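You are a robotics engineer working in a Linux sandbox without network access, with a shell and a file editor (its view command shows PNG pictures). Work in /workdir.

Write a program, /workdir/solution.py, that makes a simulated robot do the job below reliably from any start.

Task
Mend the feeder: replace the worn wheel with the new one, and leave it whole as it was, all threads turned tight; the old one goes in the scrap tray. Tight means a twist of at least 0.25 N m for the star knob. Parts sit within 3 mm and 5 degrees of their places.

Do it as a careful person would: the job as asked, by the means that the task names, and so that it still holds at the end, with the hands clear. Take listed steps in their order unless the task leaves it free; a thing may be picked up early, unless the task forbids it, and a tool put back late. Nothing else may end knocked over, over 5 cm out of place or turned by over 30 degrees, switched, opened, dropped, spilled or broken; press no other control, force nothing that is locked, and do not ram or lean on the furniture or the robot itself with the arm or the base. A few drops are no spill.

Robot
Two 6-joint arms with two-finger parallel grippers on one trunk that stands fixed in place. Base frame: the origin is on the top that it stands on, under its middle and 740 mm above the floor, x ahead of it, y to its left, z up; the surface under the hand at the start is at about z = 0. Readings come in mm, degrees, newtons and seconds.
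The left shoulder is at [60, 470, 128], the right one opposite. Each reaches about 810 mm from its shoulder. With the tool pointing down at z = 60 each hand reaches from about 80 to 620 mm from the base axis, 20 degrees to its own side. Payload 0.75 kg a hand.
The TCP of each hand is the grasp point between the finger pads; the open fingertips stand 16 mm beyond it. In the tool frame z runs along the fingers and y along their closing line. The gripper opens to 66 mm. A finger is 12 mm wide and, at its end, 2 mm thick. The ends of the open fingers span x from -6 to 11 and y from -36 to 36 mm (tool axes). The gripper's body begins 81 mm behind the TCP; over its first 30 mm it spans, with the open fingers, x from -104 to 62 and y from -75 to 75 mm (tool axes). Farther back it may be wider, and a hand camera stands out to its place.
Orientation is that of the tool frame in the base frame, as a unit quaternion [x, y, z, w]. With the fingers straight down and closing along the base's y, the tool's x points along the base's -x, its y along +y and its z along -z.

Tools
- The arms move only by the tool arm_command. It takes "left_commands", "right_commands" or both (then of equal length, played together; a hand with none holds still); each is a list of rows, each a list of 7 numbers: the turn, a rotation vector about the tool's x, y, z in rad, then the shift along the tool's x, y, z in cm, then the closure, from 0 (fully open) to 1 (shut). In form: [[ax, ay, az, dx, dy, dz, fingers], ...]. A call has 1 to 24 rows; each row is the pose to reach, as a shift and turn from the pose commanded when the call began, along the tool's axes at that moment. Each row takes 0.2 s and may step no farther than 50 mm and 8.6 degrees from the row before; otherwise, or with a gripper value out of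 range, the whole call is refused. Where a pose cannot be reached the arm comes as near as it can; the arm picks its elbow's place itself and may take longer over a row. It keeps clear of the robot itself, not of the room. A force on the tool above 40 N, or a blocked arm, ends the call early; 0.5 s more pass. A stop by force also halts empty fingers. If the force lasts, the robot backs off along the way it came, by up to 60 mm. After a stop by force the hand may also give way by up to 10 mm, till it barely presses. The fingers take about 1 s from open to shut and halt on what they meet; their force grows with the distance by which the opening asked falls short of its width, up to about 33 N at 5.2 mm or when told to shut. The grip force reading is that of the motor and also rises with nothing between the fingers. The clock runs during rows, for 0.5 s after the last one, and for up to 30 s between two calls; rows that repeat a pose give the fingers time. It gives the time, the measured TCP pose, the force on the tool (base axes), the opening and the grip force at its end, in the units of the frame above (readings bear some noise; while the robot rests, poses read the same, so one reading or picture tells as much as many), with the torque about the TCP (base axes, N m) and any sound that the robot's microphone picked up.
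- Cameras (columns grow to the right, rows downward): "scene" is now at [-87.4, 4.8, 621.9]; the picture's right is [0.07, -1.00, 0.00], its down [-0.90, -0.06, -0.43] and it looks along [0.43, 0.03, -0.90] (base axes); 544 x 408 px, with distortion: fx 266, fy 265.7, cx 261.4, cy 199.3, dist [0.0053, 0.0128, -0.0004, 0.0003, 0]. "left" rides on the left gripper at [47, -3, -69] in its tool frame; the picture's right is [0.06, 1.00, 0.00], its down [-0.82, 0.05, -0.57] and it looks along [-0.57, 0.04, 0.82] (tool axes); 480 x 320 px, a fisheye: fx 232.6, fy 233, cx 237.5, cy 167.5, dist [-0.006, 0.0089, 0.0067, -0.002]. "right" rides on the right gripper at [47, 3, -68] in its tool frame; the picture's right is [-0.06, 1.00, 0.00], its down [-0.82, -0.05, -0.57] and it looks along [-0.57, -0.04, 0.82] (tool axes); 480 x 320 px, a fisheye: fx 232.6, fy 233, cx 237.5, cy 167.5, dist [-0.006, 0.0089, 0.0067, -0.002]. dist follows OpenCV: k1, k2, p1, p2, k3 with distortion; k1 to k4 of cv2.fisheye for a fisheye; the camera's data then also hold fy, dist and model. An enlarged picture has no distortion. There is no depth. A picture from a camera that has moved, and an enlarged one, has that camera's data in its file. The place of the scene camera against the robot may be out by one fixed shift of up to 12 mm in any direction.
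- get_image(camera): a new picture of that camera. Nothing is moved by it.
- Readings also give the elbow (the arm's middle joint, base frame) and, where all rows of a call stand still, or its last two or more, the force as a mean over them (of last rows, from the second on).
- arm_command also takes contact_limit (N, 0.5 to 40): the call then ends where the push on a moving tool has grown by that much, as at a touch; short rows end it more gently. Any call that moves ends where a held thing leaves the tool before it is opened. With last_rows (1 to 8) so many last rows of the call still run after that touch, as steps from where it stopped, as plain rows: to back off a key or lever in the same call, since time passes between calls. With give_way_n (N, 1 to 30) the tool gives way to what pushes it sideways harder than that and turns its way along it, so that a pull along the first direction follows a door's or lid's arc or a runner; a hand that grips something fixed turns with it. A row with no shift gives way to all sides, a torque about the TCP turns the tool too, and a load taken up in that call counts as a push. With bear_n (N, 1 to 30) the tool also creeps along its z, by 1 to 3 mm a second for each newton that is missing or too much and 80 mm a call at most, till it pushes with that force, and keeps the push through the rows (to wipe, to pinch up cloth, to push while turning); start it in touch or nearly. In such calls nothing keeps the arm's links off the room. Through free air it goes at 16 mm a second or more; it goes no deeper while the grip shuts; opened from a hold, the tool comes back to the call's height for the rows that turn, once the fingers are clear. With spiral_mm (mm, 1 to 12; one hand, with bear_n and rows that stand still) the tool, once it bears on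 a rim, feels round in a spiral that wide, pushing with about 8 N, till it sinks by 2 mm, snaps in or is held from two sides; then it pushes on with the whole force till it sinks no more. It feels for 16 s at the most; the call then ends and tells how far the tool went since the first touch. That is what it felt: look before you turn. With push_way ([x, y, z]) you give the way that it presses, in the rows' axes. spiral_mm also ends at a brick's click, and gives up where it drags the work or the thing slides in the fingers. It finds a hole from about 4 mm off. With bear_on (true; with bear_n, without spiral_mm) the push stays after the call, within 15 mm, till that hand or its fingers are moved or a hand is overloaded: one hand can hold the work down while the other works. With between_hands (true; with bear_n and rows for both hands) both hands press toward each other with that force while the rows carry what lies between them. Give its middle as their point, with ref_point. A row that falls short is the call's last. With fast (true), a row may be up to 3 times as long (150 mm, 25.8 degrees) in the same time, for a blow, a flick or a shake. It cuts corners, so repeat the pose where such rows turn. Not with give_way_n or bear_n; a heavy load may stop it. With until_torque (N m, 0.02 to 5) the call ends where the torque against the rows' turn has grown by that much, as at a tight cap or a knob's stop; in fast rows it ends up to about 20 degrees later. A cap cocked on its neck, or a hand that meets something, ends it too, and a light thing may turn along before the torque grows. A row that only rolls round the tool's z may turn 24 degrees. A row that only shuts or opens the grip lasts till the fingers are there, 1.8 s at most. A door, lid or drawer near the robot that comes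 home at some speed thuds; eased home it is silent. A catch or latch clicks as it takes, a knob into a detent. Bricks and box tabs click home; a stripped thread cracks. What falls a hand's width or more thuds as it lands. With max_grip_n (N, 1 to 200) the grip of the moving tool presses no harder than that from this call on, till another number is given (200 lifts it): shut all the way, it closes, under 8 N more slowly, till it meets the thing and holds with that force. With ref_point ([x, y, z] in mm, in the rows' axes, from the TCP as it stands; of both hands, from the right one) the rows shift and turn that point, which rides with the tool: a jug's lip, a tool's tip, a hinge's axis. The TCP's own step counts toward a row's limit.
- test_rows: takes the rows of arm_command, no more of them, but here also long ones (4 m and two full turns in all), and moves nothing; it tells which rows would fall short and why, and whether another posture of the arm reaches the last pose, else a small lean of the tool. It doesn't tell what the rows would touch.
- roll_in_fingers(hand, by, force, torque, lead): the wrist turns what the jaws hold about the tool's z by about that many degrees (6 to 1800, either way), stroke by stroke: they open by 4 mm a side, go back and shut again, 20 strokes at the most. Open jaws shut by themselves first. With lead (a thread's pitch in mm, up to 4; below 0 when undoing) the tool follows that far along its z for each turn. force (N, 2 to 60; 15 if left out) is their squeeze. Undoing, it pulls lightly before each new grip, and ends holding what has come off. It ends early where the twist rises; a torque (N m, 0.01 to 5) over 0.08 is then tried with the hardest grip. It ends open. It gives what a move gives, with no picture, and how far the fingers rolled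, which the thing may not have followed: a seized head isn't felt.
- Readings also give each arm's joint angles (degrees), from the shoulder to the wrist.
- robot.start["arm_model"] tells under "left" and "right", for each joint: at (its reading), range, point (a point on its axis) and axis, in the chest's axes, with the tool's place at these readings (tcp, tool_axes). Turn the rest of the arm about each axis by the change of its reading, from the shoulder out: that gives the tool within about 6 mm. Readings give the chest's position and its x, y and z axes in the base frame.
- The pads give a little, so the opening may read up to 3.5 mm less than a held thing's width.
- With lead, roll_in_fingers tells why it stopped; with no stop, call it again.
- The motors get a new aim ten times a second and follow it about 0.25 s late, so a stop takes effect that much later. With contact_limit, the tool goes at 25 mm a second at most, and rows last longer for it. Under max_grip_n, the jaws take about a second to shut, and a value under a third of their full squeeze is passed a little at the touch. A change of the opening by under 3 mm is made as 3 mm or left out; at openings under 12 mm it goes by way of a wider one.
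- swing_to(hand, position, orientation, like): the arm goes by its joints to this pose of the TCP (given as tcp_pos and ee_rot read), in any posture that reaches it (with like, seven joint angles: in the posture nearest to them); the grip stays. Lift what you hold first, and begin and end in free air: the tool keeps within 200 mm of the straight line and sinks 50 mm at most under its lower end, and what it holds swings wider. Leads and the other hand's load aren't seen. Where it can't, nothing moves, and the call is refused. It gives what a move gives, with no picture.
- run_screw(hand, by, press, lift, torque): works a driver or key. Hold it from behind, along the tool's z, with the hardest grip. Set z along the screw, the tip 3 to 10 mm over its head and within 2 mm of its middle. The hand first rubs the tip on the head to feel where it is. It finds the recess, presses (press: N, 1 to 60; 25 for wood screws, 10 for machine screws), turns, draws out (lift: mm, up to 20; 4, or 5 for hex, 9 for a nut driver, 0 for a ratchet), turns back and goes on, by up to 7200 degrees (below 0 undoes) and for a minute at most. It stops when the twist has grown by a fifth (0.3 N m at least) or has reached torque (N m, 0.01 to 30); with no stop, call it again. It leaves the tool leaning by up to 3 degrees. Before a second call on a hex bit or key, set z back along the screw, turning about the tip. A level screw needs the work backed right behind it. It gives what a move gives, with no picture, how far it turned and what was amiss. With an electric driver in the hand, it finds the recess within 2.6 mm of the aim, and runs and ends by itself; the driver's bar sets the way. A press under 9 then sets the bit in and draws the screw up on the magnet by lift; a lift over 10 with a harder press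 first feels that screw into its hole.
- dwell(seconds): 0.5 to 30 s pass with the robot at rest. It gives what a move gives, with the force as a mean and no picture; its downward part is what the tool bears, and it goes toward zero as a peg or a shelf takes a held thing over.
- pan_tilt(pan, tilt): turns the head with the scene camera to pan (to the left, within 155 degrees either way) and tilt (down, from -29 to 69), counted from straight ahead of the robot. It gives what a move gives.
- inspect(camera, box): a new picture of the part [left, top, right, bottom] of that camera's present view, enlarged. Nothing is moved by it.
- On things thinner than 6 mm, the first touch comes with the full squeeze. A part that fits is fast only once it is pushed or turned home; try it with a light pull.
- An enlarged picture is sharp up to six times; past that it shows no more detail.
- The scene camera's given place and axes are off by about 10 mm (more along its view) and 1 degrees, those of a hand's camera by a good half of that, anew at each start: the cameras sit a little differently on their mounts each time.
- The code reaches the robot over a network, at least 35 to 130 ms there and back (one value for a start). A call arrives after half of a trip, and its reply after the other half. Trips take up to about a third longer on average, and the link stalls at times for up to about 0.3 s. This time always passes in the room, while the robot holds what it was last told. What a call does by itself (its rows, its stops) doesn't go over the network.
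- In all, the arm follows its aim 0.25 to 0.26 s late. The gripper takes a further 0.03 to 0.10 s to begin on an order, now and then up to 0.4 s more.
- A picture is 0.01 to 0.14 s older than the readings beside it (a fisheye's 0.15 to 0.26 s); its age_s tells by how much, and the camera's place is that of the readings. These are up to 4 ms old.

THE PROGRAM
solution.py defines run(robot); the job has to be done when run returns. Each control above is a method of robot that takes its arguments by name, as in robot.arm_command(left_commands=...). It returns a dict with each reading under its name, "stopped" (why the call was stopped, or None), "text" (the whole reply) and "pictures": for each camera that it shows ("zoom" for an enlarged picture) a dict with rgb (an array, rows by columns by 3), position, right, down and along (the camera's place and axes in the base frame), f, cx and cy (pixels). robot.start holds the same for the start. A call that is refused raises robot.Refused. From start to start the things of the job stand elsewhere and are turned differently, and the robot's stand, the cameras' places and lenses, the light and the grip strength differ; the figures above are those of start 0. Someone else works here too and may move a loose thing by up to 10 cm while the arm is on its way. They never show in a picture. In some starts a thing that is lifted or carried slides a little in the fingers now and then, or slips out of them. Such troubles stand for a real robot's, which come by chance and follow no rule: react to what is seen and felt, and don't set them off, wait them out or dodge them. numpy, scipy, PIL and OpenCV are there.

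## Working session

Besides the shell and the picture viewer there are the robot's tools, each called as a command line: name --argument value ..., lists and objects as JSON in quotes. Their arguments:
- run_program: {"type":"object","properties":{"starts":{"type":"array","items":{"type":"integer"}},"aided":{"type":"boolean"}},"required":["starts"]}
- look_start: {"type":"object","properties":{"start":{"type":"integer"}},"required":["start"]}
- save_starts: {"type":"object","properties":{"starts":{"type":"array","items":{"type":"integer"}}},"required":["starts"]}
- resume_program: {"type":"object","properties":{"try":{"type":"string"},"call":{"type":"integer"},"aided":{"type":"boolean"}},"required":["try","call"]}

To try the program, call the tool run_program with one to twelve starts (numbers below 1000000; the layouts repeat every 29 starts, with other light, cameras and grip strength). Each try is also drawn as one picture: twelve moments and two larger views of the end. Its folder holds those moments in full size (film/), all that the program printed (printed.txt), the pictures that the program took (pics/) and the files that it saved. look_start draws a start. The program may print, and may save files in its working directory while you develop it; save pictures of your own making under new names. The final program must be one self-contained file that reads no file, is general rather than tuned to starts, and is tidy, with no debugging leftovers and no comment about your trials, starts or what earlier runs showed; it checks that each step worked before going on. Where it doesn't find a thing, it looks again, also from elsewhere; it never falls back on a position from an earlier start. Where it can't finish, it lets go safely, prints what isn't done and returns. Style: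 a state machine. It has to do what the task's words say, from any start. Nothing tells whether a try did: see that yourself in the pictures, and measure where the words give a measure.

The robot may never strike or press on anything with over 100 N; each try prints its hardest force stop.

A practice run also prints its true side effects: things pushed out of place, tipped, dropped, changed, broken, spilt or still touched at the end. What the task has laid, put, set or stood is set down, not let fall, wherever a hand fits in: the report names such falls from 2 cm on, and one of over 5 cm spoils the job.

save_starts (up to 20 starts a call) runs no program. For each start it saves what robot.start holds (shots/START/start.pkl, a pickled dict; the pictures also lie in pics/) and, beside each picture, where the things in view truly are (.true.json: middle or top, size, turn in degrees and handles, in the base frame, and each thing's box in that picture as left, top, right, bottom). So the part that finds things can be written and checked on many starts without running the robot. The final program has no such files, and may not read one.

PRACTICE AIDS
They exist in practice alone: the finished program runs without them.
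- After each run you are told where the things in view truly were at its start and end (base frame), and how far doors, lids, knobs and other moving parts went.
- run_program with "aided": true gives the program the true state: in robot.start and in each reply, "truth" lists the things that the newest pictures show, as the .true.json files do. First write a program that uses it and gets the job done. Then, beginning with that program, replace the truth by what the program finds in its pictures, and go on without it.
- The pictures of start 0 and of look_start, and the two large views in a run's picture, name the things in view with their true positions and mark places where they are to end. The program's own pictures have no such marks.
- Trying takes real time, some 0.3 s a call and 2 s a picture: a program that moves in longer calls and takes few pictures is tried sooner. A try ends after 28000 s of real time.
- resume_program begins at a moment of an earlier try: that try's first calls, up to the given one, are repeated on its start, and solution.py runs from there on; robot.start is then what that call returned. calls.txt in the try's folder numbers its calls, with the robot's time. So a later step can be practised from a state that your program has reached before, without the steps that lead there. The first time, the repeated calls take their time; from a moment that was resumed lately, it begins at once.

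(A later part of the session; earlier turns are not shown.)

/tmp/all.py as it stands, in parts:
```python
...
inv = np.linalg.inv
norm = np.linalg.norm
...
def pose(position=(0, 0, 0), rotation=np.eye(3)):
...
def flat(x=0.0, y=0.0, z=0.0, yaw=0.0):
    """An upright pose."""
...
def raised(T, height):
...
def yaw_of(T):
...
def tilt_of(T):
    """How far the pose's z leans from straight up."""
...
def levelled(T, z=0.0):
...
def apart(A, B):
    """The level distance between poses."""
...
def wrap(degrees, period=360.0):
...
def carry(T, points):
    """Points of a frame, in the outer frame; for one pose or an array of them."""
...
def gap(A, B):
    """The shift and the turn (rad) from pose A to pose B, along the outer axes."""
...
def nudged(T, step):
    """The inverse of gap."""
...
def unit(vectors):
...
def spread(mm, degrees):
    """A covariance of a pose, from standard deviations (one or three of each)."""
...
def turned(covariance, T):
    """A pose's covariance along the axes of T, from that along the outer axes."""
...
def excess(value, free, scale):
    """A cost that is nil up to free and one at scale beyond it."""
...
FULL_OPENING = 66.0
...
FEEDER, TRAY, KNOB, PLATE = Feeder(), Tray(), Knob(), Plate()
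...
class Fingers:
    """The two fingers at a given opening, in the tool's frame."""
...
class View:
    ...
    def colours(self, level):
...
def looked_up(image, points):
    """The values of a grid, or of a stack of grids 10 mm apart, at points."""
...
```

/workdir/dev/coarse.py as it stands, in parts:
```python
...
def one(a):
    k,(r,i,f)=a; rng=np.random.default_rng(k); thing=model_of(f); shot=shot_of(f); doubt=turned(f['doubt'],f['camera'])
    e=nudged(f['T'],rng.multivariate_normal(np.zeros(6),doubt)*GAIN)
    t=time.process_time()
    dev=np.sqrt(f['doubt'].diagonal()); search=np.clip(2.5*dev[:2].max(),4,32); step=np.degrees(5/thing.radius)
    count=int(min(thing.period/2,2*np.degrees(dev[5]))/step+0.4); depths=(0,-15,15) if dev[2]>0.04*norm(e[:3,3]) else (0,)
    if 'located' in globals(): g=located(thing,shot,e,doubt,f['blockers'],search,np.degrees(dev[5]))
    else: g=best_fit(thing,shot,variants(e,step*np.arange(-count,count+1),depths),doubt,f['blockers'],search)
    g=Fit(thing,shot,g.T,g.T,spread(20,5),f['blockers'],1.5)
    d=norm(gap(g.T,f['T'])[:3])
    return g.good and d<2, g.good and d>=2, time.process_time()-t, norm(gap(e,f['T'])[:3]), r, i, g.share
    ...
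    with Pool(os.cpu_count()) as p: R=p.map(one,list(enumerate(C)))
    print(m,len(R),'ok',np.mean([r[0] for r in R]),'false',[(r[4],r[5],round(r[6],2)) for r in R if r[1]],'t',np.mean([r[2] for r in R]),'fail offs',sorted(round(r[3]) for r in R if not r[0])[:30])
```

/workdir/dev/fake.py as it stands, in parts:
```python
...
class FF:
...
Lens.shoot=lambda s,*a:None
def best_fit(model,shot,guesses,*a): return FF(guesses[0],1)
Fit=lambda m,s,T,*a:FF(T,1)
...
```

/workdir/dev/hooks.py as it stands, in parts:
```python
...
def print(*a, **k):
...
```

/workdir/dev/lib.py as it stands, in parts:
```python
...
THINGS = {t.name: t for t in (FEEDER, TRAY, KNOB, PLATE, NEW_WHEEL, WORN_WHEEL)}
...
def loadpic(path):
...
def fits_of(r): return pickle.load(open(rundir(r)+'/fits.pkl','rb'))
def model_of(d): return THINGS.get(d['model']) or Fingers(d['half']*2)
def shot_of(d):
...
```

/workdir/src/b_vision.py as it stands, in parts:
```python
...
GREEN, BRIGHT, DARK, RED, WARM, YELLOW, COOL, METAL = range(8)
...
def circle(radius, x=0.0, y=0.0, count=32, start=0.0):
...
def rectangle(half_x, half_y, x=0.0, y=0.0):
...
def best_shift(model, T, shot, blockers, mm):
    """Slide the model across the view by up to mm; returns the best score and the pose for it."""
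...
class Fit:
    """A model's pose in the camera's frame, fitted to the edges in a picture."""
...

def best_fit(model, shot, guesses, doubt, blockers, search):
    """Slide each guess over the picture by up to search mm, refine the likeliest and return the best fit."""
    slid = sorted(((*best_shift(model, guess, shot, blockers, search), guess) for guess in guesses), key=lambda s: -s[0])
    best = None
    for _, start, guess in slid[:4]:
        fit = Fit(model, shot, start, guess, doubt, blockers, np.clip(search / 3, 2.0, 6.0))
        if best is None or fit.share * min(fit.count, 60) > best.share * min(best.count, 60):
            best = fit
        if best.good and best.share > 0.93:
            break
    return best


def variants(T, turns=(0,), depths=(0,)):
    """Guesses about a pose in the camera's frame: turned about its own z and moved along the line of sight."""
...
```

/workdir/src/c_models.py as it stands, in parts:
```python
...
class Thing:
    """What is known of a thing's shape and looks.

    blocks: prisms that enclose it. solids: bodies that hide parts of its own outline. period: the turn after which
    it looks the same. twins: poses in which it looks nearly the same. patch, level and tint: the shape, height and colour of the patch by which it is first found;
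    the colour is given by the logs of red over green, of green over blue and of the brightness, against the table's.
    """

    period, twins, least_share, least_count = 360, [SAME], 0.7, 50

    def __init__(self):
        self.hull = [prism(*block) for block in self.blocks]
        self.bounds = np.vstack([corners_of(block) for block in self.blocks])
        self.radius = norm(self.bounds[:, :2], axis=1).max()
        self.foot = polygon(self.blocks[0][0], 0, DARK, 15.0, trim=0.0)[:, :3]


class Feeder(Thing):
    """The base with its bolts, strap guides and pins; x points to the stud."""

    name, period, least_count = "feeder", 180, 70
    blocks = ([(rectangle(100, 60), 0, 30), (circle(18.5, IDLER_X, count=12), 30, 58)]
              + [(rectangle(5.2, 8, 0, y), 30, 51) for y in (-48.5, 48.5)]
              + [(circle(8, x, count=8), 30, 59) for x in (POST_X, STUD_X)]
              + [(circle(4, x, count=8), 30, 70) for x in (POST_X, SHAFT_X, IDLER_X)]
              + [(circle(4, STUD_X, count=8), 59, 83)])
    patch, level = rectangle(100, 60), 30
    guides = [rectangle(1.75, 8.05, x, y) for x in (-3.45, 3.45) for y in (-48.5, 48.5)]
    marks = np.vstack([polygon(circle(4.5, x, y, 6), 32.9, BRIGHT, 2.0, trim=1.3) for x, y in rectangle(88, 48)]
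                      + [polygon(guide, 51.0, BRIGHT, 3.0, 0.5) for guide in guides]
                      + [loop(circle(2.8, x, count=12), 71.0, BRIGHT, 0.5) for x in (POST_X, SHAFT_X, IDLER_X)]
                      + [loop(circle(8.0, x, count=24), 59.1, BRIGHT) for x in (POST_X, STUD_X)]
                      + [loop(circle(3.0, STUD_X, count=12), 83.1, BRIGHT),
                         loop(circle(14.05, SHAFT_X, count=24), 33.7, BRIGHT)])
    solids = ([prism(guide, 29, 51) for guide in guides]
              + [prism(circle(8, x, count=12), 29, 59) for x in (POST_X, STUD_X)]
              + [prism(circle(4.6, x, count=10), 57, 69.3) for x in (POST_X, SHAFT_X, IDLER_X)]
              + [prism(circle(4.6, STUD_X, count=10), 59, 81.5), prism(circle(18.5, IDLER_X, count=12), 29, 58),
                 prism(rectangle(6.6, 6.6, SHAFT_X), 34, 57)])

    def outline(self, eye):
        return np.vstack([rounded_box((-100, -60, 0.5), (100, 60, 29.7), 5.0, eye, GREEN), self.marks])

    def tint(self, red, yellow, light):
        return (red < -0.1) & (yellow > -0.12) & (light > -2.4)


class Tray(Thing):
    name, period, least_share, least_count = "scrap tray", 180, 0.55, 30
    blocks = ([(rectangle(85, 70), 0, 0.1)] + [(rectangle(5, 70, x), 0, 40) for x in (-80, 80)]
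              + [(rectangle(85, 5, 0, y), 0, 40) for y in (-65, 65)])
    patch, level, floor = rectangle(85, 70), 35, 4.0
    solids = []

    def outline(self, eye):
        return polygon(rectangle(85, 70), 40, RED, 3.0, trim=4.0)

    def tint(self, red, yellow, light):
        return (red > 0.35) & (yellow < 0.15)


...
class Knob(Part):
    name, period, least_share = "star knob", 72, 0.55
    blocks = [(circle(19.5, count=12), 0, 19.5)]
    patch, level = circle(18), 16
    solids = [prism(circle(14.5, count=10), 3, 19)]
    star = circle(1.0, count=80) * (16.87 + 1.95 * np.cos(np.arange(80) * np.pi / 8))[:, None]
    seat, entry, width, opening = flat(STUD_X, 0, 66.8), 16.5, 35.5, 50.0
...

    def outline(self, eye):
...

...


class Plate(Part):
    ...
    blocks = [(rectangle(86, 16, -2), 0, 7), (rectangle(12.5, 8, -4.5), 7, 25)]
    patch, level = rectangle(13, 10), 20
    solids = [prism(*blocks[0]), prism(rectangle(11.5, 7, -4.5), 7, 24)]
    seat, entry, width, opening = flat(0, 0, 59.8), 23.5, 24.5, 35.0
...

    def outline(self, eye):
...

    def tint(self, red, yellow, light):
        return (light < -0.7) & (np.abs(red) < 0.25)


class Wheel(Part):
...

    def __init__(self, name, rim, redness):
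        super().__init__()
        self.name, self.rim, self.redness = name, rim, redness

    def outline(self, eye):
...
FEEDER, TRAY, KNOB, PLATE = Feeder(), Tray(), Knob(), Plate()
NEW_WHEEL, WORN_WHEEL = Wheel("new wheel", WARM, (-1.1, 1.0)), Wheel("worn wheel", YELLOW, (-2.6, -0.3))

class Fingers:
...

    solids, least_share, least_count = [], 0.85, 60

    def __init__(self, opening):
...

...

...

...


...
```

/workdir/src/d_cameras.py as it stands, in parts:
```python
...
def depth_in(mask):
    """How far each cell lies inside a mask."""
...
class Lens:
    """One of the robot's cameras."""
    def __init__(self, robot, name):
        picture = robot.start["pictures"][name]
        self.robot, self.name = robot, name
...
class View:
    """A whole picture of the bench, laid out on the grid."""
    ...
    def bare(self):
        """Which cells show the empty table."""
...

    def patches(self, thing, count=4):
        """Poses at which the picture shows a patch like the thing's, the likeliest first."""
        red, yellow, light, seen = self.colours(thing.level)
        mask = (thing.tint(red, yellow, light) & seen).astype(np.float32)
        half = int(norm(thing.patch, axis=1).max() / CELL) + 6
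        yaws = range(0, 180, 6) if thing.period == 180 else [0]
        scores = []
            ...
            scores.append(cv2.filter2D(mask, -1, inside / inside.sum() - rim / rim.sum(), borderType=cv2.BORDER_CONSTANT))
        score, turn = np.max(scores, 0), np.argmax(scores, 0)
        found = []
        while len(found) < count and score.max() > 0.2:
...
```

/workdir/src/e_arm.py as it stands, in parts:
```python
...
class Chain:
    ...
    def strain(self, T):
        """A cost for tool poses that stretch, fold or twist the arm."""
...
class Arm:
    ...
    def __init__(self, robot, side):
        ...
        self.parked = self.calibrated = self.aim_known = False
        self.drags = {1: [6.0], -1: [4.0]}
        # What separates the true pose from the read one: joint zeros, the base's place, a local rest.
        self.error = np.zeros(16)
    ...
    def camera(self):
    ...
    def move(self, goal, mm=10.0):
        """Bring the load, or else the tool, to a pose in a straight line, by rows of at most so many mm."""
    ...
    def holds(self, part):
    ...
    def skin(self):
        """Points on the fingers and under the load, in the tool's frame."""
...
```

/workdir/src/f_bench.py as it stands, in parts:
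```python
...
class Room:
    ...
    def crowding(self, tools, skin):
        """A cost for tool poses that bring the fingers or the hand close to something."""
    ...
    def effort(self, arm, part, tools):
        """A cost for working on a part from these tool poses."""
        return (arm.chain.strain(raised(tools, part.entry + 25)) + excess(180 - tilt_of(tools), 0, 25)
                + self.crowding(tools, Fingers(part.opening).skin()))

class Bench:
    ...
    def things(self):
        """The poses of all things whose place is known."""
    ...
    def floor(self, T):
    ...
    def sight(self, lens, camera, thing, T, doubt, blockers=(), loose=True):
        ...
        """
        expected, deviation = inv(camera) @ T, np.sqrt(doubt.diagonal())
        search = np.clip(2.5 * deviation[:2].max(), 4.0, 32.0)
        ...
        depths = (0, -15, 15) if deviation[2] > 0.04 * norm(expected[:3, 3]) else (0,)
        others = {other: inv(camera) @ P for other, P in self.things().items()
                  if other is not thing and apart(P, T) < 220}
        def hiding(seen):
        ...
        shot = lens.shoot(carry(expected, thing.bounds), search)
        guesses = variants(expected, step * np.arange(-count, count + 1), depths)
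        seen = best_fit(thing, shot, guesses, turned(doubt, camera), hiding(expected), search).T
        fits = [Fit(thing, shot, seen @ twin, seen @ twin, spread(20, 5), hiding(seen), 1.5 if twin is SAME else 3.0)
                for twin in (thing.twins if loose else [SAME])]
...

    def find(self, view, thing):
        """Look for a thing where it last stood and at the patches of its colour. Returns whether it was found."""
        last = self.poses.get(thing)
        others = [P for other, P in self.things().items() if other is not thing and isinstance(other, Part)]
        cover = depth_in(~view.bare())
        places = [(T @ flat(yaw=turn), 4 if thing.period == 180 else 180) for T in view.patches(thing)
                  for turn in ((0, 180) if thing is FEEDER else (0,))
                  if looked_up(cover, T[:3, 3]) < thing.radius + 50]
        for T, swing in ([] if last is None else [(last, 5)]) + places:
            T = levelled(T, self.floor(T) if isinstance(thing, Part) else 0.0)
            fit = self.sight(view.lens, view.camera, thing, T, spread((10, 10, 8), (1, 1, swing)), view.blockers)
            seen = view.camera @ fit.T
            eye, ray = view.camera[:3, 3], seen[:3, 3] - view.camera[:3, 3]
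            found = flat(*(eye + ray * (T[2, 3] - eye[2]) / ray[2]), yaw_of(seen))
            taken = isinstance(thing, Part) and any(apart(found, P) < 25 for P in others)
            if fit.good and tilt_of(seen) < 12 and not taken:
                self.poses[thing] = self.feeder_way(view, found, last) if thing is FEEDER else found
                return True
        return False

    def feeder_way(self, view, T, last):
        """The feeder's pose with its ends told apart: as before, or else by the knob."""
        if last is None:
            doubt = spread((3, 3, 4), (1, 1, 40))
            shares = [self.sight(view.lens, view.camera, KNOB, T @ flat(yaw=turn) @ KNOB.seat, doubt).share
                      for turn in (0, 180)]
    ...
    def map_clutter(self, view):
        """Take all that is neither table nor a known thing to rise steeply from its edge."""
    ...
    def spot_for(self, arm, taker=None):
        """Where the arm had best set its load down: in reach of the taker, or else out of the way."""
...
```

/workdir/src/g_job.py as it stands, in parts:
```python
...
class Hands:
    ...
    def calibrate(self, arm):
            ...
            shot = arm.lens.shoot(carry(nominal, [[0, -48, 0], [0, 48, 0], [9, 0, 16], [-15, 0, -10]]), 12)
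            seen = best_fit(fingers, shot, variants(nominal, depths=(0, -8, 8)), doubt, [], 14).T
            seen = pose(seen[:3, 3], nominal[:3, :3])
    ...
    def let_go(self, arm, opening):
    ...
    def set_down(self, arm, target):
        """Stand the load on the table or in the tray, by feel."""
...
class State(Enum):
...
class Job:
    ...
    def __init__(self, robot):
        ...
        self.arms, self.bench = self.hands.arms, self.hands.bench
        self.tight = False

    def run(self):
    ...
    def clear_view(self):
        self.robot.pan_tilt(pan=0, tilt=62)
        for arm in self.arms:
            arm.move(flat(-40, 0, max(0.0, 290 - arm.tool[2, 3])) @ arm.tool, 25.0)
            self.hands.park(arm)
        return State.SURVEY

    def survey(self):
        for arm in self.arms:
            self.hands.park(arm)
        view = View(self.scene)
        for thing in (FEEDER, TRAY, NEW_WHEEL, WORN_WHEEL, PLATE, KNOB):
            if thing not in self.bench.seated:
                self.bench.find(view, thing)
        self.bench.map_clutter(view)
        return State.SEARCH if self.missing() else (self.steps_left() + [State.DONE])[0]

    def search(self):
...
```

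```bash
cd /workdir && python3 - <<'E'
p='src/b_vision.py'; s=open(p).read()
old=s[s.index('def best_fit('):]
new='''def best_fit(model, shot, expected, doubt, blockers, search):
    """Fit a model that is expected at a pose with this covariance (camera frame).

    It is turned about its own z and moved along the line of sight, in steps that shift its outline by some
    millimetres, and slid across the view by up to search mm. The likeliest of these guesses are refined.
    """
    sight, axis = unit(expected[:3, 3]), expected[:3, 2]
    turn, depth = 5 / model.radius, 7 / model.radius * norm(expected[:3, 3])
    turns = ladder(min(np.radians(model.period / 2), 2 * np.sqrt(axis @ doubt[3:, 3:] @ axis)), turn)
    depths = ladder(min(search, 2 * np.sqrt(sight @ doubt[:3, :3] @ sight)), depth)
    guesses = [nudged(expected, np.r_[sight * mm, axis * angle]) for angle in turns for mm in depths]
    slid = [(*best_shift(model, guess, shot, blockers, search), guess) for guess in guesses]
    best = None
    for _, start, guess in sorted(slid, key=lambda s: -s[0])[:6]:
        fit = Fit(model, shot, start, guess, doubt, blockers, np.clip(search / 3, 2.0, 6.0))
        if best is None or fit.share * min(fit.count, 60) > best.share * min(best.count, 60):
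            best = fit
        if best.good and best.share > 0.9:
            break
    return best


def ladder(limit, step):
    """Values a step apart, either side of nil, up to about a limit."""
    count = int(limit / step + 0.4)
    return step * np.arange(-count, count + 1)

'''
s=s.replace(old,new); open(p,'w').write(s)
p='dev/coarse.py'; s=open(p).read()
s=s.replace("if 'located' in globals(): g=located(thing,shot,e,doubt,f['blockers'],search,np.degrees(dev[5]))\n    else: g=best_fit(thing,shot,variants(e,step*np.arange(-count,count+1),depths),doubt,f['blockers'],search)","g=best_fit(thing,shot,e,doubt,f['blockers'],search)")
s=s.replace("'fail offs',sorted(round(r[3]) for r in R if not r[0])[:30])","'fail offs',sorted((round(r[3]),r[4][-7:],r[5],k) for k,r in enumerate(R) if not r[0])[:30])")
open(p,'w').write(s)
E
time OMP_NUM_THREADS=1 python3 dev/coarse.py 1.0 feeder
```

```text
feeder 160 ok 0.94375 false [] t 1.0567386792562499 fail offs [(5, 'start11', 149, 23), (29, '_start3', 48, 13), (52, '_start1', 59, 6), (52, 'start15', 6, 142), (56, 'start16', 61, 63), (57, 'start11', 50, 127), (67, '_start0', 59, 108), (68, '_start8', 60, 55), (80, 'start12', 59, 26)]
real	1m27.416s
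user	2m50.770s
sys	0m0.581s
```

```bash
cd /workdir && python3 - <<'E'
p='src/f_bench.py'; s=open(p).read()
old=s[s.index("        expected, deviation = inv(camera)"):s.index("        others = {other: inv(camera)")]
new='''        expected = inv(camera) @ T
        search = np.clip(2.5 * np.sqrt(doubt.diagonal()[:2].max()), 4.0, 32.0)
'''
s=s.replace(old,new)
s=s.replace('''        guesses = variants(expected, step * np.arange(-count, count + 1), depths)
        seen = best_fit(thing, shot, guesses, turned(doubt, camera), hiding(expected), search).T
''','''        seen = best_fit(thing, shot, expected, turned(doubt, camera), hiding(expected), search).T
''')
open(p,'w').write(s)
p='src/g_job.py'; s=open(p).read()
s=s.replace("best_fit(fingers, shot, variants(nominal, depths=(0, -8, 8)), doubt, [], 14).T","best_fit(fingers, shot, nominal, doubt, [], 14).T")
open(p,'w').write(s)
p='src/c_models.py'; s=open(p).read()
s=s.replace("    solids, least_share, least_count = [], 0.85, 60\n","    solids, radius, period, least_share, least_count = [], 60.0, 360, 0.85, 60\n")
open(p,'w').write(s)
p='dev/fake.py'; s=open(p).read()
s=s.replace("def best_fit(model,shot,guesses,*a): return FF(guesses[0],1)","def best_fit(model,shot,e,*a): return FF(e,1)")
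open(p,'w').write(s)
E
cat > /tmp/t6.py <<'E'
exec(open('/workdir/dev/lib.py').read())
for d in sorted(glob.glob('/workdir/runs/01[689]_start*')):
    n=d.split('start')[-1]; F=fits_of(d)
    for side in ('right','left'):
        p=loadpic(f'{d}/pics/000_{side}.png')
    for i,f in enumerate(F):
        if f['model']=='fingers':
            rng=np.random.default_rng(i); m=model_of(f); shot=shot_of(f); r=[]
            for k in range(3):
                e=nudged(f['T'],np.r_[rng.normal(0,4,3),0,0,0]); g=best_fit(m,shot,e,spread(6,.6),[],14)
                s=pose(g.T[:3,3],e[:3,:3]); g=Fit(m,shot,s,s,spread(6,.6),[],1.5); r.append((round(g.share,2),round(norm(gap(g.T,f['T'])[:3]),1)))
            if min(x[0] for x in r)<0.95 or max(x[1] for x in r)>0.5: print(d,i,r)
print('done')
E
python3 /tmp/t6.py; time N=100 OMP_NUM_THREADS=1 python3 dev/coarse.py 0.7 'bridge plate' 'new wheel' 'star knob' 'worn wheel'
```

```text
/workdir/runs/019_start28 5 [(np.float64(0.88), np.float64(0.0)), (np.float64(0.88), np.float64(0.0)), (np.float64(0.88), np.float64(0.0))]
done
bridge plate 100 ok 1.0 false [] t 2.055375787069999 fail offs []
new wheel 100 ok 1.0 false [] t 0.17737737748000007 fail offs []
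star knob 100 ok 1.0 false [] t 0.20156148194 fail offs []
worn wheel 100 ok 0.99 false [] t 0.19867197164000003 fail offs [(56, 'start20', 65, 13)]
real	2m20.211s
user	4m26.147s
sys	0m2.781s
```

```bash
cd /workdir && ls runs/019_start20/pics/*scene.png runs/019_start28/pics/*scene.png | tr '\n' ' '; python3 - <<'E'
import cv2,glob,numpy as np
ims=[]
for r,k in (('019_start20',6),('019_start28',5),('019_start7',4),('019_start16',4)):
    f=sorted(glob.glob(f'/workdir/runs/{r}/pics/*scene.png'))[k]; ims.append(cv2.resize(cv2.imread(f),None,fx=1.6,fy=1.6,interpolation=cv2.INTER_CUBIC))
cv2.imwrite('/tmp/a.png',np.vstack([np.hstack(ims[:2]),np.hstack(ims[2:])]))
E
```

```text
runs/019_start20/pics/000_scene.png runs/019_start20/pics/012_scene.png runs/019_start20/pics/1021_scene.png runs/019_start20/pics/265_scene.png runs/019_start20/pics/312_scene.png runs/019_start20/pics/410_scene.png runs/019_start20/pics/472_scene.png runs/019_start20/pics/506_scene.png runs/019_start20/pics/624_scene.png runs/019_start20/pics/769_scene.png runs/019_start28/pics/000_scene.png runs/019_start28/pics/012_scene.png runs/019_start28/pics/287_scene.png runs/019_start28/pics/336_scene.png runs/019_start28/pics/391_scene.png runs/019_start28/pics/461_scene.png runs/019_start28/pics/475_scene.png runs/019_start28/pics/530_scene.png runs/019_start28/pics/625_scene.png runs/019_start28/pics/883_scene.png 
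```

View /tmp/a.png

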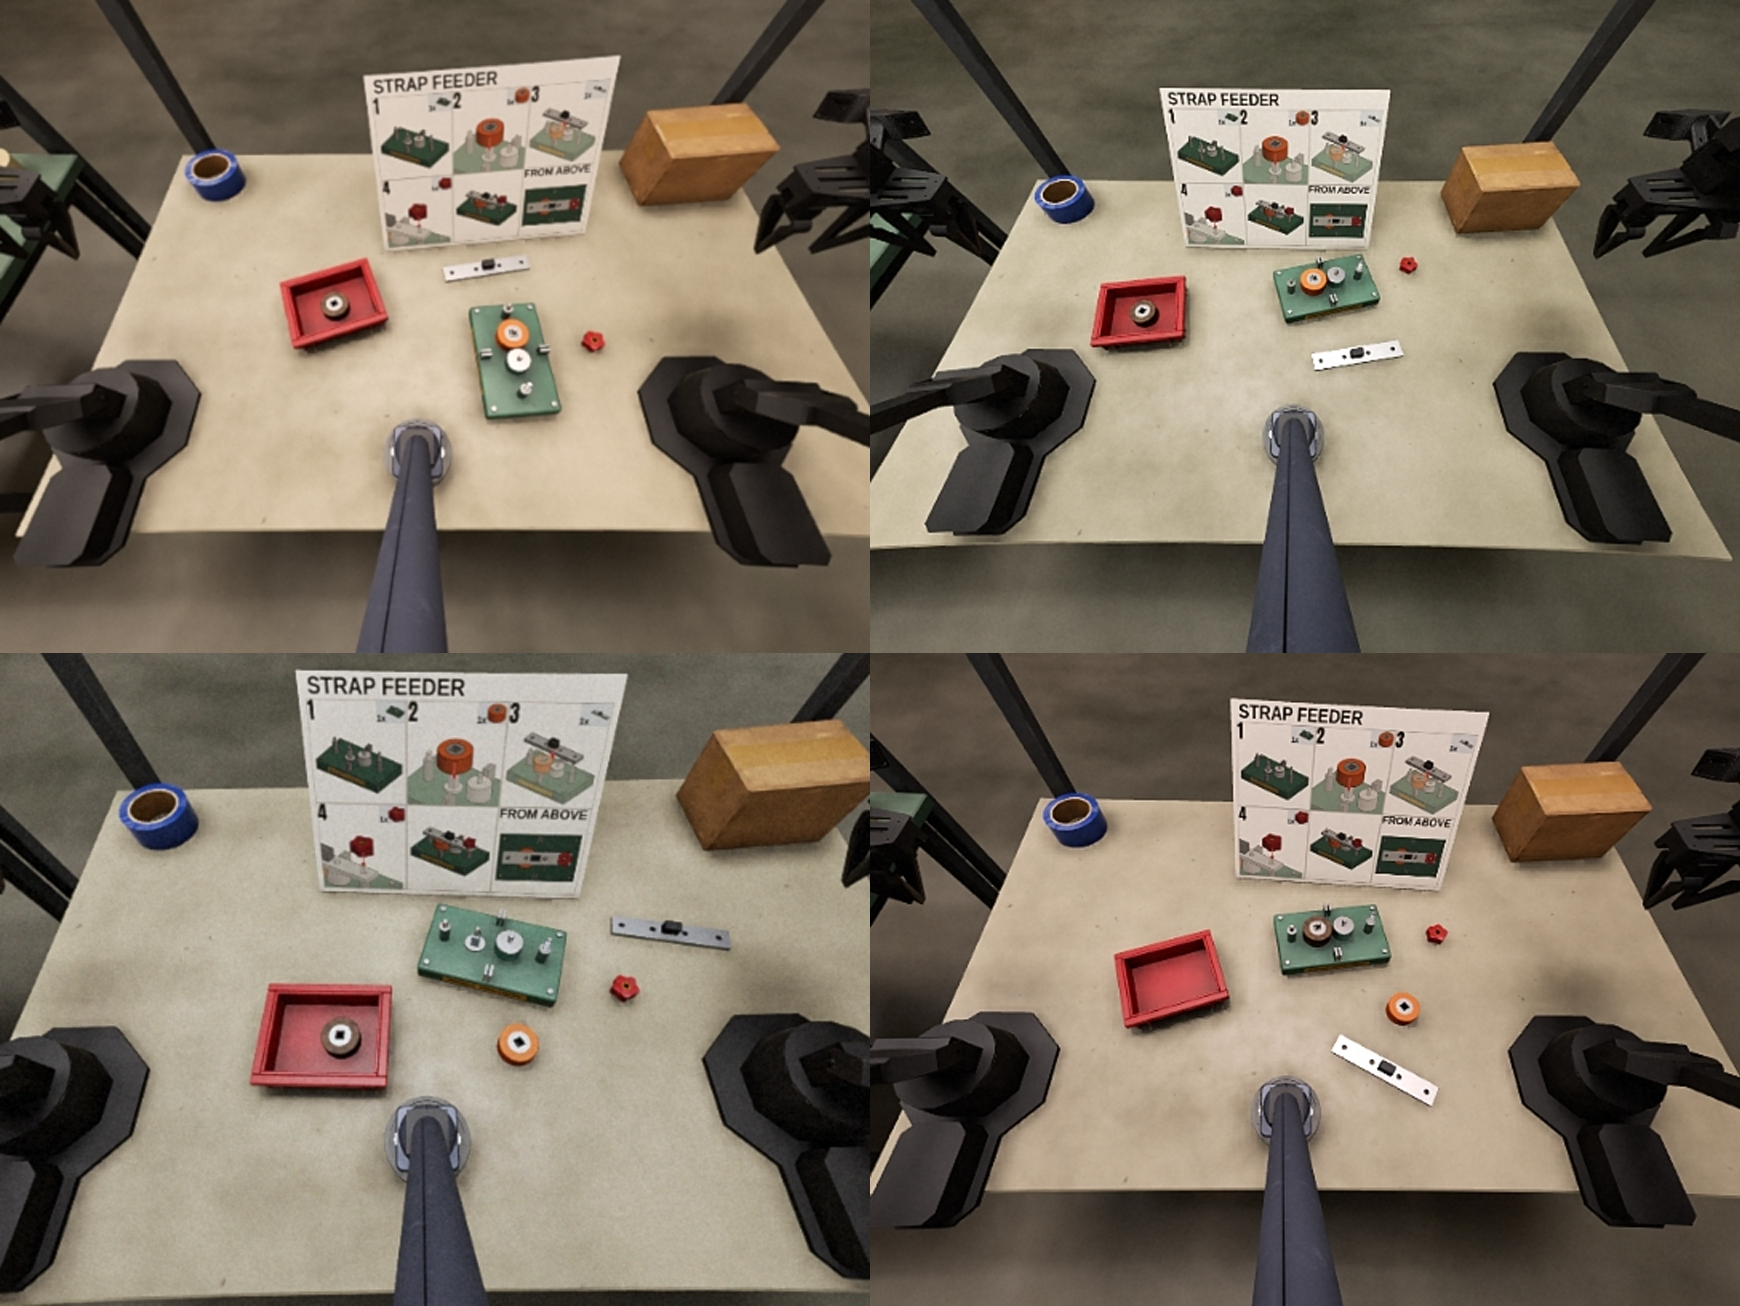

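```bash
cd /workdir && python3 - <<'E'
p='src/c_models.py'; s=open(p).read()
s=s.replace("    patch, level = rectangle(13, 10), 20\n","    patch, level = rectangle(86, 15), 7\n")
s=s.replace("        return (light < -0.7) & (np.abs(red) < 0.25)\n","        return (red + yellow < -0.12) & (red > -0.2) & (yellow < -0.06)\n")
open(p,'w').write(s)
p='src/d_cameras.py'; s=open(p).read()
s=s.replace("yaws = range(0, 180, 6) if thing.period == 180 else [0]","yaws = range(0, 180, 6) if thing.period >= 180 else [0]")
open(p,'w').write(s)
E
cat > dev/patch.py <<'E'
exec(open('/workdir/dev/lib.py').read())
from multiprocessing import Pool
class RB:
    def __init__(s,p): s.start={'pictures':{'scene':p}}
    def get_image(s,camera): return s.start
def surveys(d):
    S=pickle.load(open(d+'/states.pkl','rb')); pics=sorted(glob.glob(d+'/pics/*_scene.png'),key=lambda f:int(os.path.basename(f).split('_')[0]))[1:]
    idx=[i for i,s in enumerate(S) if s[1]=='survey' and i+1<len(S)]
    return [(f,S[i+1][2]) for f,i in zip(pics,idx)]
def one(d):
    out=[]
    for f,snap in surveys(d)[::2]:
        p=loadpic(f); p.setdefault('fy',p['f']); v=View(Lens(RB(p),'scene'))
        for name in NAMES:
            if name not in snap['poses']: continue
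            T=snap['poses'][name]; th=THINGS[name]; cover=depth_in(~v.bare())
            P=[P for P in v.patches(th,8)]
            k=[i for i,Q in enumerate(P) if apart(Q,T)<14]
            out.append((name,k[0] if k else 99,d[-11:],os.path.basename(f),round(apart(P[k[0]],T),1) if k else 0,round(abs(wrap(yaw_of(P[k[0]])-yaw_of(T),180)),1) if k else 0))
    return out
NAMES=sys.argv[1:]
with Pool(2) as p: R=sum(p.map(one,sorted(glob.glob('/workdir/runs/01[689]_start*'))),[])
for n in NAMES:
    r=[x for x in R if x[0]==n]; print(n,len(r),Counter(x[1] for x in r),'maxoff',max(x[4] for x in r),max(x[5] for x in r),[x[1:4] for x in r if x[1]>1][:8])
E
time OMP_NUM_THREADS=1 python3 dev/patch.py 'bridge plate' 'star knob' 'new wheel' 'worn wheel' 'feeder' 'scrap tray'
```

```text
bridge plate 55 Counter({0: 45, 99: 7, 2: 2, 3: 1}) maxoff 13.3 7.5 [(99, '/016_start1', '360_scene.png'), (99, '/016_start1', '478_scene.png'), (99, '/016_start3', '316_scene.png'), (99, '/016_start3', '391_scene.png'), (2, '018_start14', '330_scene.png'), (3, '018_start14', '450_scene.png'), (99, '019_start22', '323_scene.png'), (99, '019_start22', '449_scene.png')]
star knob 60 Counter({0: 31, 1: 29}) maxoff 4.8 80.7 []
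new wheel 60 Counter({0: 36, 1: 21, 2: 3}) maxoff 6.8 51.3 [(2, '018_start14', '012_scene.png'), (2, '018_start14', '330_scene.png'), (2, '019_start22', '012_scene.png')]
worn wheel 31 Counter({99: 21, 6: 5, 4: 4, 7: 1}) maxoff 6.2 78.9 [(99, '/016_start0', '449_scene.png'), (99, '/016_start1', '478_scene.png'), (99, '/016_start2', '445_scene.png'), (6, '/016_start3', '391_scene.png'), (6, '/016_start3', '503_scene.png'), (99, '018_start10', '452_scene.png'), (4, '018_start11', '410_scene.png'), (4, '018_start11', '550_scene.png')]
feeder 88 Counter({0: 88}) maxoff 6.8 3.5 []
scrap tray 88 Counter({0: 88}) maxoff 13.9 3.6 []
real	0m25.992s
user	0m43.107s
sys	0m1.141s
```

```bash
cd /workdir && cat > /tmp/t7.py <<'E'
exec(open('/workdir/dev/patch.py').read().split('NAMES=sys')[0])
ims=[]
for d in sorted(glob.glob('/workdir/runs/01[689]_start*')):
    for f,snap in surveys(d)[2:3]:
        p=loadpic(f); p.setdefault('fy',p['f']); v=View(Lens(RB(p),'scene'))
        if 'bridge plate' in snap['poses']:
            T=snap['poses']['bridge plate']; r,y,l,s=v.colours(7)
            pts=carry(T,[[x,yy,0] for x in (-60,-50,-40,35,45,55) for yy in (-4,4)])
            a=[np.median(looked_up(c,pts)) for c in (r,y,l)]
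            pts=carry(T,[[x,yy,0] for x in (-60,-50,-40,35,45,55) for yy in (-30,30)])
            print(d[-11:],np.array(a),np.array([np.median(looked_up(c,pts)) for c in (r,y,l)]),np.exp(v.table).round())
E
python3 /tmp/t7.py
```

```text
/016_start0 [-0.04 -0.12 -0.01] [ 0.01  0.03 -0.08] [186. 185. 171.]
/016_start1 [-0.03 -0.07  0.21] [ 0.    0.01 -0.07] [220. 212. 200.]
/016_start2 [-0.03 -0.1  -0.09] [ 0.    0.03 -0.09] [191. 189. 174.]
/016_start3 [-0.03 -0.09  0.02] [ 0.    0.02 -0.06] [217. 207. 192.]
018_start10 [-0.04 -0.14 -0.  ] [ 0.02  0.03 -0.12] [194. 178. 153.]
018_start11 [-0.05 -0.12  0.32] [ 0.   -0.   -0.03] [203. 193. 172.]
018_start12 [-0.05 -0.14  0.05] [ 0.01  0.04 -0.11] [206. 192. 163.]
018_start13 [-0.04 -0.1   0.24] [ 0.    0.02 -0.07] [202. 190. 172.]
018_start14 [-0.03 -0.1   0.02] [ 0.    0.02 -0.04] [235. 219. 197.]
018_start15 [-0.07 -0.21  0.46] [ 0.01  0.02 -0.09] [161. 149. 119.]
/018_start4 [-0.08 -0.17  0.41] [ 0.01  0.01 -0.07] [171. 156. 129.]
/018_start5 [-0.03 -0.11 -0.05] [ 0.01  0.01 -0.06] [183. 176. 159.]
/018_start6 [-0.04 -0.1   0.29] [ 0.01  0.02 -0.06] [197. 197. 181.]
/018_start8 [-0.06 -0.13  0.32] [ 0.    0.01 -0.06] [181. 171. 150.]
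/018_start9 [-0.04 -0.11  0.32] [ 0.01  0.01 -0.1 ] [182. 176. 159.]
019_start16 [-0.08 -0.13  0.33] [ 0.01  0.01 -0.08] [208. 188. 165.]
019_start17 [-0.07 -0.17  0.34] [ 0.01  0.   -0.06] [181. 167. 138.]
019_start18 [-0.04 -0.14  0.26] [ 0.01  0.02 -0.07] [216. 207. 178.]
019_start19 [-0.06 -0.15  0.28] [ 0.01  0.02 -0.09] [182. 169. 146.]
019_start20 [-0.04 -0.1   0.12] [ 0.01  0.03 -0.1 ] [223. 205. 179.]
019_start21 [-0.04 -0.13  0.01] [ 0.01  0.01 -0.06] [190. 182. 161.]
019_start22 [-0.02 -0.08 -0.11] [ 0.    0.03 -0.09] [221. 215. 193.]
019_start23 [-0.03 -0.09  0.06] [ 0.    0.03 -0.07] [223. 215. 197.]
019_start24 [-0.04 -0.11 -0.03] [ 0.01  0.04 -0.11] [188. 182. 166.]
019_start26 [-0.04 -0.1   0.13] [ 0.    0.01 -0.05] [218. 210. 193.]
019_start28 [-0.04 -0.12  0.26] [ 0.    0.02 -0.07] [212. 201. 177.]
/019_start7 [-0.04 -0.13 -0.1 ] [ 0.02  0.03 -0.11] [196. 189. 171.]
```

```bash
cd /workdir && cat > /tmp/t7.py <<'E'
exec(open('/workdir/dev/patch.py').read().split('NAMES=sys')[0])
ims=[]
for d in sorted(glob.glob('/workdir/runs/01[689]_start*'))[::2]:
    for f,snap in surveys(d)[3:4]:
        p=loadpic(f); p.setdefault('fy',p['f']); v=View(Lens(RB(p),'scene'))
        row=[]
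        for name,lv in (('worn wheel',27),('new wheel',23)):
          if name in snap['poses']:
            T=snap['poses'][name]; r,y,l,s=v.colours(lv)
            for rad in (10,21,38)[:3 if lv==27 else 2]:
                pts=carry(T,np.c_[circle(rad),np.zeros(32)])
                row.append(np.array([np.median(looked_up(c,pts)) for c in (r,y,l)]))
        print(d[-11:],*row)
E
python3 /tmp/t7.py
```

```text
/016_start0 [-0.02 -0.09  0.14] [ 0.2   0.04 -0.6 ] [ 0.73 -0.13 -0.72] [ 0.04 -0.06 -0.05] [ 0.39  0.43 -0.28]
/016_start2 [-0.01 -0.08  0.08] [ 0.19  0.02 -0.53] [ 0.62 -0.11 -0.54] [ 0.08 -0.01 -0.08] [ 0.34  0.37 -0.27]
018_start10 [-0.03 -0.11  0.04] [ 0.2   0.04 -0.62] [ 0.9  -0.15 -0.83] [ 0.01 -0.09 -0.1 ] [ 0.43  0.42 -0.29]
018_start12 [-0.03 -0.12  0.09] [ 0.2   0.06 -0.63] [ 0.81 -0.13 -0.76] [ 0.01 -0.09  0.11] [ 0.35  0.35 -0.23]
018_start14 [-0.01 -0.07  0.  ] [ 0.25  0.07 -0.52] [ 0.7  -0.09 -0.7 ] [ 0.05 -0.01 -0.04] [ 0.25  0.31 -0.22]
/018_start4 [-0.02 -0.12 -0.02] [ 0.25  0.04 -0.73] [ 0.94 -0.14 -0.89] [ 0.02 -0.1  -0.  ] [ 0.42  0.36 -0.3 ]
/018_start6 [-0.02 -0.09  0.03] [ 0.21  0.05 -0.62] [ 0.84 -0.12 -0.79] [ 0.06 -0.02 -0.26] [ 0.36  0.42 -0.31]
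/018_start8 [-0.01 -0.09 -0.03] [ 0.26  0.07 -0.63] [ 1.07 -0.13 -0.9 ] [ 0.08 -0.03 -0.14] [ 0.38  0.42 -0.28]
019_start16 [ 0.02 -0.07  0.04] [ 0.4   0.36 -0.31]
019_start18 [ 0.08 -0.03 -0.25] [ 0.42  0.47 -0.36]
019_start20 [-0.01 -0.09  0.02] [ 0.2   0.05 -0.54] [ 0.74 -0.1  -0.68] [ 0.1   0.02 -0.29] [ 0.37  0.46 -0.33]
019_start22 [-0.01 -0.07  0.06] [ 0.19  0.08 -0.51] [ 0.55 -0.08 -0.48] [ 0.04  0.01 -0.09] [ 0.27  0.39 -0.25]
019_start24 [-0.02 -0.1   0.01] [ 0.2   0.04 -0.64] [ 0.84 -0.13 -0.82] [ 0.04 -0.05 -0.14] [ 0.39  0.39 -0.28]
019_start28 [-0.   -0.08 -0.05] [ 0.21  0.06 -0.66] [ 0.89 -0.1  -0.85] [-0.03 -0.07  0.19] [ 0.32  0.29 -0.24]
```

```bash
cd /workdir && python3 - <<'E'
import re
p='src/c_models.py'; s=open(p).read()
s=re.sub(r"\n    def tint\(self, red, yellow, light\):\n(        .*\n)+","",s)
s=s.replace("    patch, level = rectangle(100, 60), 30\n","    patch, level, tint = rectangle(100, 60), 30, [(-9, -0.1), (-0.12, 9), (-2.4, 9)]\n")
s=s.replace("    patch, level, floor = rectangle(85, 70), 35, 4.0\n    solids = []\n","    patch, level, tint = rectangle(85, 70), 35, [(0.35, 9), (-9, 0.15), (-9, 9)]\n    solids, floor = [], 4.0\n")
s=s.replace("    patch, level = circle(18), 16\n","    patch, level, tint = circle(18), 16, [(0.2, 9), (-9, 0.15), (-9, 9)]\n")
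s=s.replace("    patch, level = rectangle(86, 15), 7\n","    patch, level, tint = rectangle(86, 15), 7, [(-0.2, 0.02), (-9, -0.04), (-0.8, 9)]\n")
s=s.replace('''    def __init__(self, name, rim, redness):
        super().__init__()
        self.name, self.rim, self.redness = name, rim, redness
''','''    def __init__(self, name, rim, tint):
        super().__init__()
        self.name, self.rim, self.tint = name, rim, tint
''')
s=s.replace('''NEW_WHEEL, WORN_WHEEL = Wheel("new wheel", WARM, (-1.1, 1.0)), Wheel("worn wheel", YELLOW, (-2.6, -0.3))''','''NEW_WHEEL = Wheel("new wheel", WARM, [(0.15, 9), (0.17, 9), (-1.2, 9)])
WORN_WHEEL = Wheel("worn wheel", YELLOW, [(0.09, 0.5), (-0.04, 0.3), (-2.6, -0.3)])''')
old=s[s.index("    blocks: prisms that enclose it."):s.index('    """\n\n    period, twins')]
s=s.replace(old,'''    blocks: prisms that enclose it. solids: bodies that hide parts of its own outline. period: the turn after which
    it looks the same. twins: poses in which it looks nearly the same. patch, level and tint: the shape, height and
    colour of the patch by which it is first found. The colour is given by ranges for the logs of red over green,
    of green over blue and of the brightness, each against the table's.
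''')
open(p,'w').write(s)
p='src/d_cameras.py'; s=open(p).read()
s=s.replace('''        red, yellow, light, seen = self.colours(thing.level)
        mask = (thing.tint(red, yellow, light) & seen).astype(np.float32)
''','''        *colours, seen = self.colours(thing.level)
        mask = np.float32(np.all([seen] + [(c > low) & (c < high) for c, (low, high) in zip(colours, thing.tint)], 0))
''')
open(p,'w').write(s)
E
sed -i 's/surveys(d)\[::2\]/surveys(d)/' dev/patch.py; time OMP_NUM_THREADS=1 python3 dev/patch.py 'bridge plate' 'star knob' 'new wheel' 'worn wheel' 'feeder' 'scrap tray'
```

```text
bridge plate 86 Counter({0: 86}) maxoff 6.3 3.1 []
star knob 144 Counter({0: 73, 1: 71}) maxoff 4.8 80.7 []
new wheel 116 Counter({0: 70, 1: 43, 2: 3}) maxoff 5.7 51.3 [(2, '019_start22', '012_scene.png'), (2, '019_start22', '323_scene.png'), (2, '019_start22', '381_scene.png')]
worn wheel 84 Counter({0: 68, 1: 9, 2: 4, 3: 3}) maxoff 9.6 89.0 [(2, '018_start12', '385_scene.png'), (2, '018_start14', '388_scene.png'), (3, '018_start14', '450_scene.png'), (3, '018_start14', '509_scene.png'), (2, '018_start15', '397_scene.png'), (2, '018_start15', '463_scene.png'), (3, '018_start15', '516_scene.png')]
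feeder 172 Counter({0: 172}) maxoff 6.8 3.5 []
scrap tray 172 Counter({0: 172}) maxoff 13.9 3.6 []
real	0m52.951s
user	1m26.754s
sys	0m2.206s
```

```bash
cd /workdir && python3 - <<'E'
p='src/f_bench.py'; s=open(p).read()
old=s[s.index("    def find(self, view, thing):"):s.index("    def feeder_way(")]
new='''    def find(self, view, thing):
        """Look for a thing where it last stood and at the patches of its colour. Returns whether it was found.

        The feeder, once found, also sets the view's camera right.
        """
        last = self.poses.get(thing)
        others = [P for other, P in self.things().items() if other is not thing and isinstance(other, Part)]
        places = [(T @ flat(yaw=turn), 4 if thing.period >= 180 else 180) for T in view.patches(thing)
                  for turn in ((0, 180) if thing is FEEDER else (0,))]
        for T, swing in ([] if last is None else [(last, 5)]) + places:
            T = levelled(T, self.floor(T) if isinstance(thing, Part) else 0.0)
            fit = self.sight(view.lens, view.camera, thing, T, spread((10, 10, 12), (1, 1, swing)), view.blockers)
            seen = view.camera @ fit.T
            eye, ray = view.camera[:3, 3], seen[:3, 3] - view.camera[:3, 3]
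            found = flat(*(eye + ray * (T[2, 3] - eye[2]) / ray[2]), yaw_of(seen))
            taken = isinstance(thing, Part) and any(apart(found, P) < 25 for P in others)
            if fit.good and tilt_of(seen) < 12 and not taken:
                if thing is FEEDER:
                    view.camera = found @ inv(fit.T)
                    found = self.feeder_way(view, found, last)
                self.poses[thing] = found
                return True
        return False

'''
s=s.replace(old,new)
s=s.replace('''        """A cost for working on a part from these tool poses."""
        return (arm.chain.strain(raised(tools, part.entry + 25)) + excess(180 - tilt_of(tools), 0, 25)
                + self.crowding(tools, Fingers(part.opening).skin()))''','''        """A cost for working on a part from these tool poses. Those like ones that led to trouble cost more."""
        alike = sum((apart(tools, T) < 40) & (np.abs(wrap(yaw_of(tools) - yaw_of(T))) < 35) for T in arm.setbacks)
        return (arm.chain.strain(raised(tools, part.entry + 25)) + excess(180 - tilt_of(tools), 0, 25)
                + self.crowding(tools, Fingers(part.opening).skin()) + 0.6 * alike)''')
open(p,'w').write(s)

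p='src/e_arm.py'; s=open(p).read()
s=s.replace("        self.drags = {1: [6.0], -1: [4.0]}\n","        self.drags, self.setbacks = {1: [6.0], -1: [4.0]}, []\n")
open(p,'w').write(s)

p='src/d_cameras.py'; s=open(p).read()
s=s.replace('''    def patches(self, thing, count=4):
        """Poses at which the picture shows a patch like the thing's, the likeliest first."""''','''    def patches(self, thing, count=4):
        """Poses near the bare table at which the picture shows a patch like the thing's, the likeliest first."""''')
s=s.replace('''        score, turn = np.max(scores, 0), np.argmax(scores, 0)
''','''        score, turn = np.max(scores, 0) * (depth_in(~self.bare()) < thing.radius + 70), np.argmax(scores, 0)
''')
open(p,'w').write(s)

p='src/g_job.py'; s=open(p).read()
s=s.replace('''        view = View(self.scene)
''','''        view = View(self.scene, self.outlook)
''')
s=s.replace('''        self.bench.map_clutter(view)
''','''        self.bench.map_clutter(view)
        self.outlook = view.camera
''')
s=s.replace("        self.tight = False\n","        self.outlook, self.tight = None, False\n")
s=s.replace('''        for arm in self.arms:
            if arm.load and arm.holds(arm.load):
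                self.hands.set_down(arm, self.bench.spot_for(arm))
            elif not arm.parked:
                self.hands.let_go(arm, min(arm.opening + 12, FULL_OPENING))
                arm.move(raised(arm.tool, 30))
        return State.SURVEY''','''        for arm in self.arms:
            if arm.parked:
                continue
            arm.setbacks.append(arm.tool)
            if arm.load and arm.holds(arm.load):
                self.hands.set_down(arm, self.bench.spot_for(arm))
            else:
                self.hands.let_go(arm, min(arm.opening + 12, FULL_OPENING))
                arm.move(raised(arm.tool, 30))
        return State.SURVEY''')
open(p,'w').write(s)
E
OMP_NUM_THREADS=1 python3 dev/patch.py 'bridge plate' 'star knob' 'new wheel' 'worn wheel' 'feeder' 'scrap tray' | cut -c1-150;  timeout 500 python3 dev/fake.py 20 2>&1 | tail -4; ./mk.sh dev/hooks.py
```

```text
bridge plate 86 Counter({0: 86}) maxoff 6.3 3.1 []
star knob 144 Counter({0: 78, 1: 66}) maxoff 4.8 80.7 []
new wheel 116 Counter({0: 96, 1: 20}) maxoff 5.7 51.3 []
worn wheel 84 Counter({0: 76, 1: 5, 3: 2, 2: 1}) maxoff 9.6 89.0 [(2, '018_start14', '388_scene.png'), (3, '018_start14', '450_scene.png'), (3, '018_s
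feeder 172 Counter({0: 172}) maxoff 6.8 3.5 []
scrap tray 172 Counter({0: 172}) maxoff 13.9 3.6 []
The star knob is tight, with 0.55 N m.
The feeder is mended.
calls 535 real 8s cpu 8s
RESULT 20 rows 1759 mast 72 qmin [ -3. -34.  74.  -1.  45. -24.] qmax [ 84.  34. 148.   1. 102.  96.]
```

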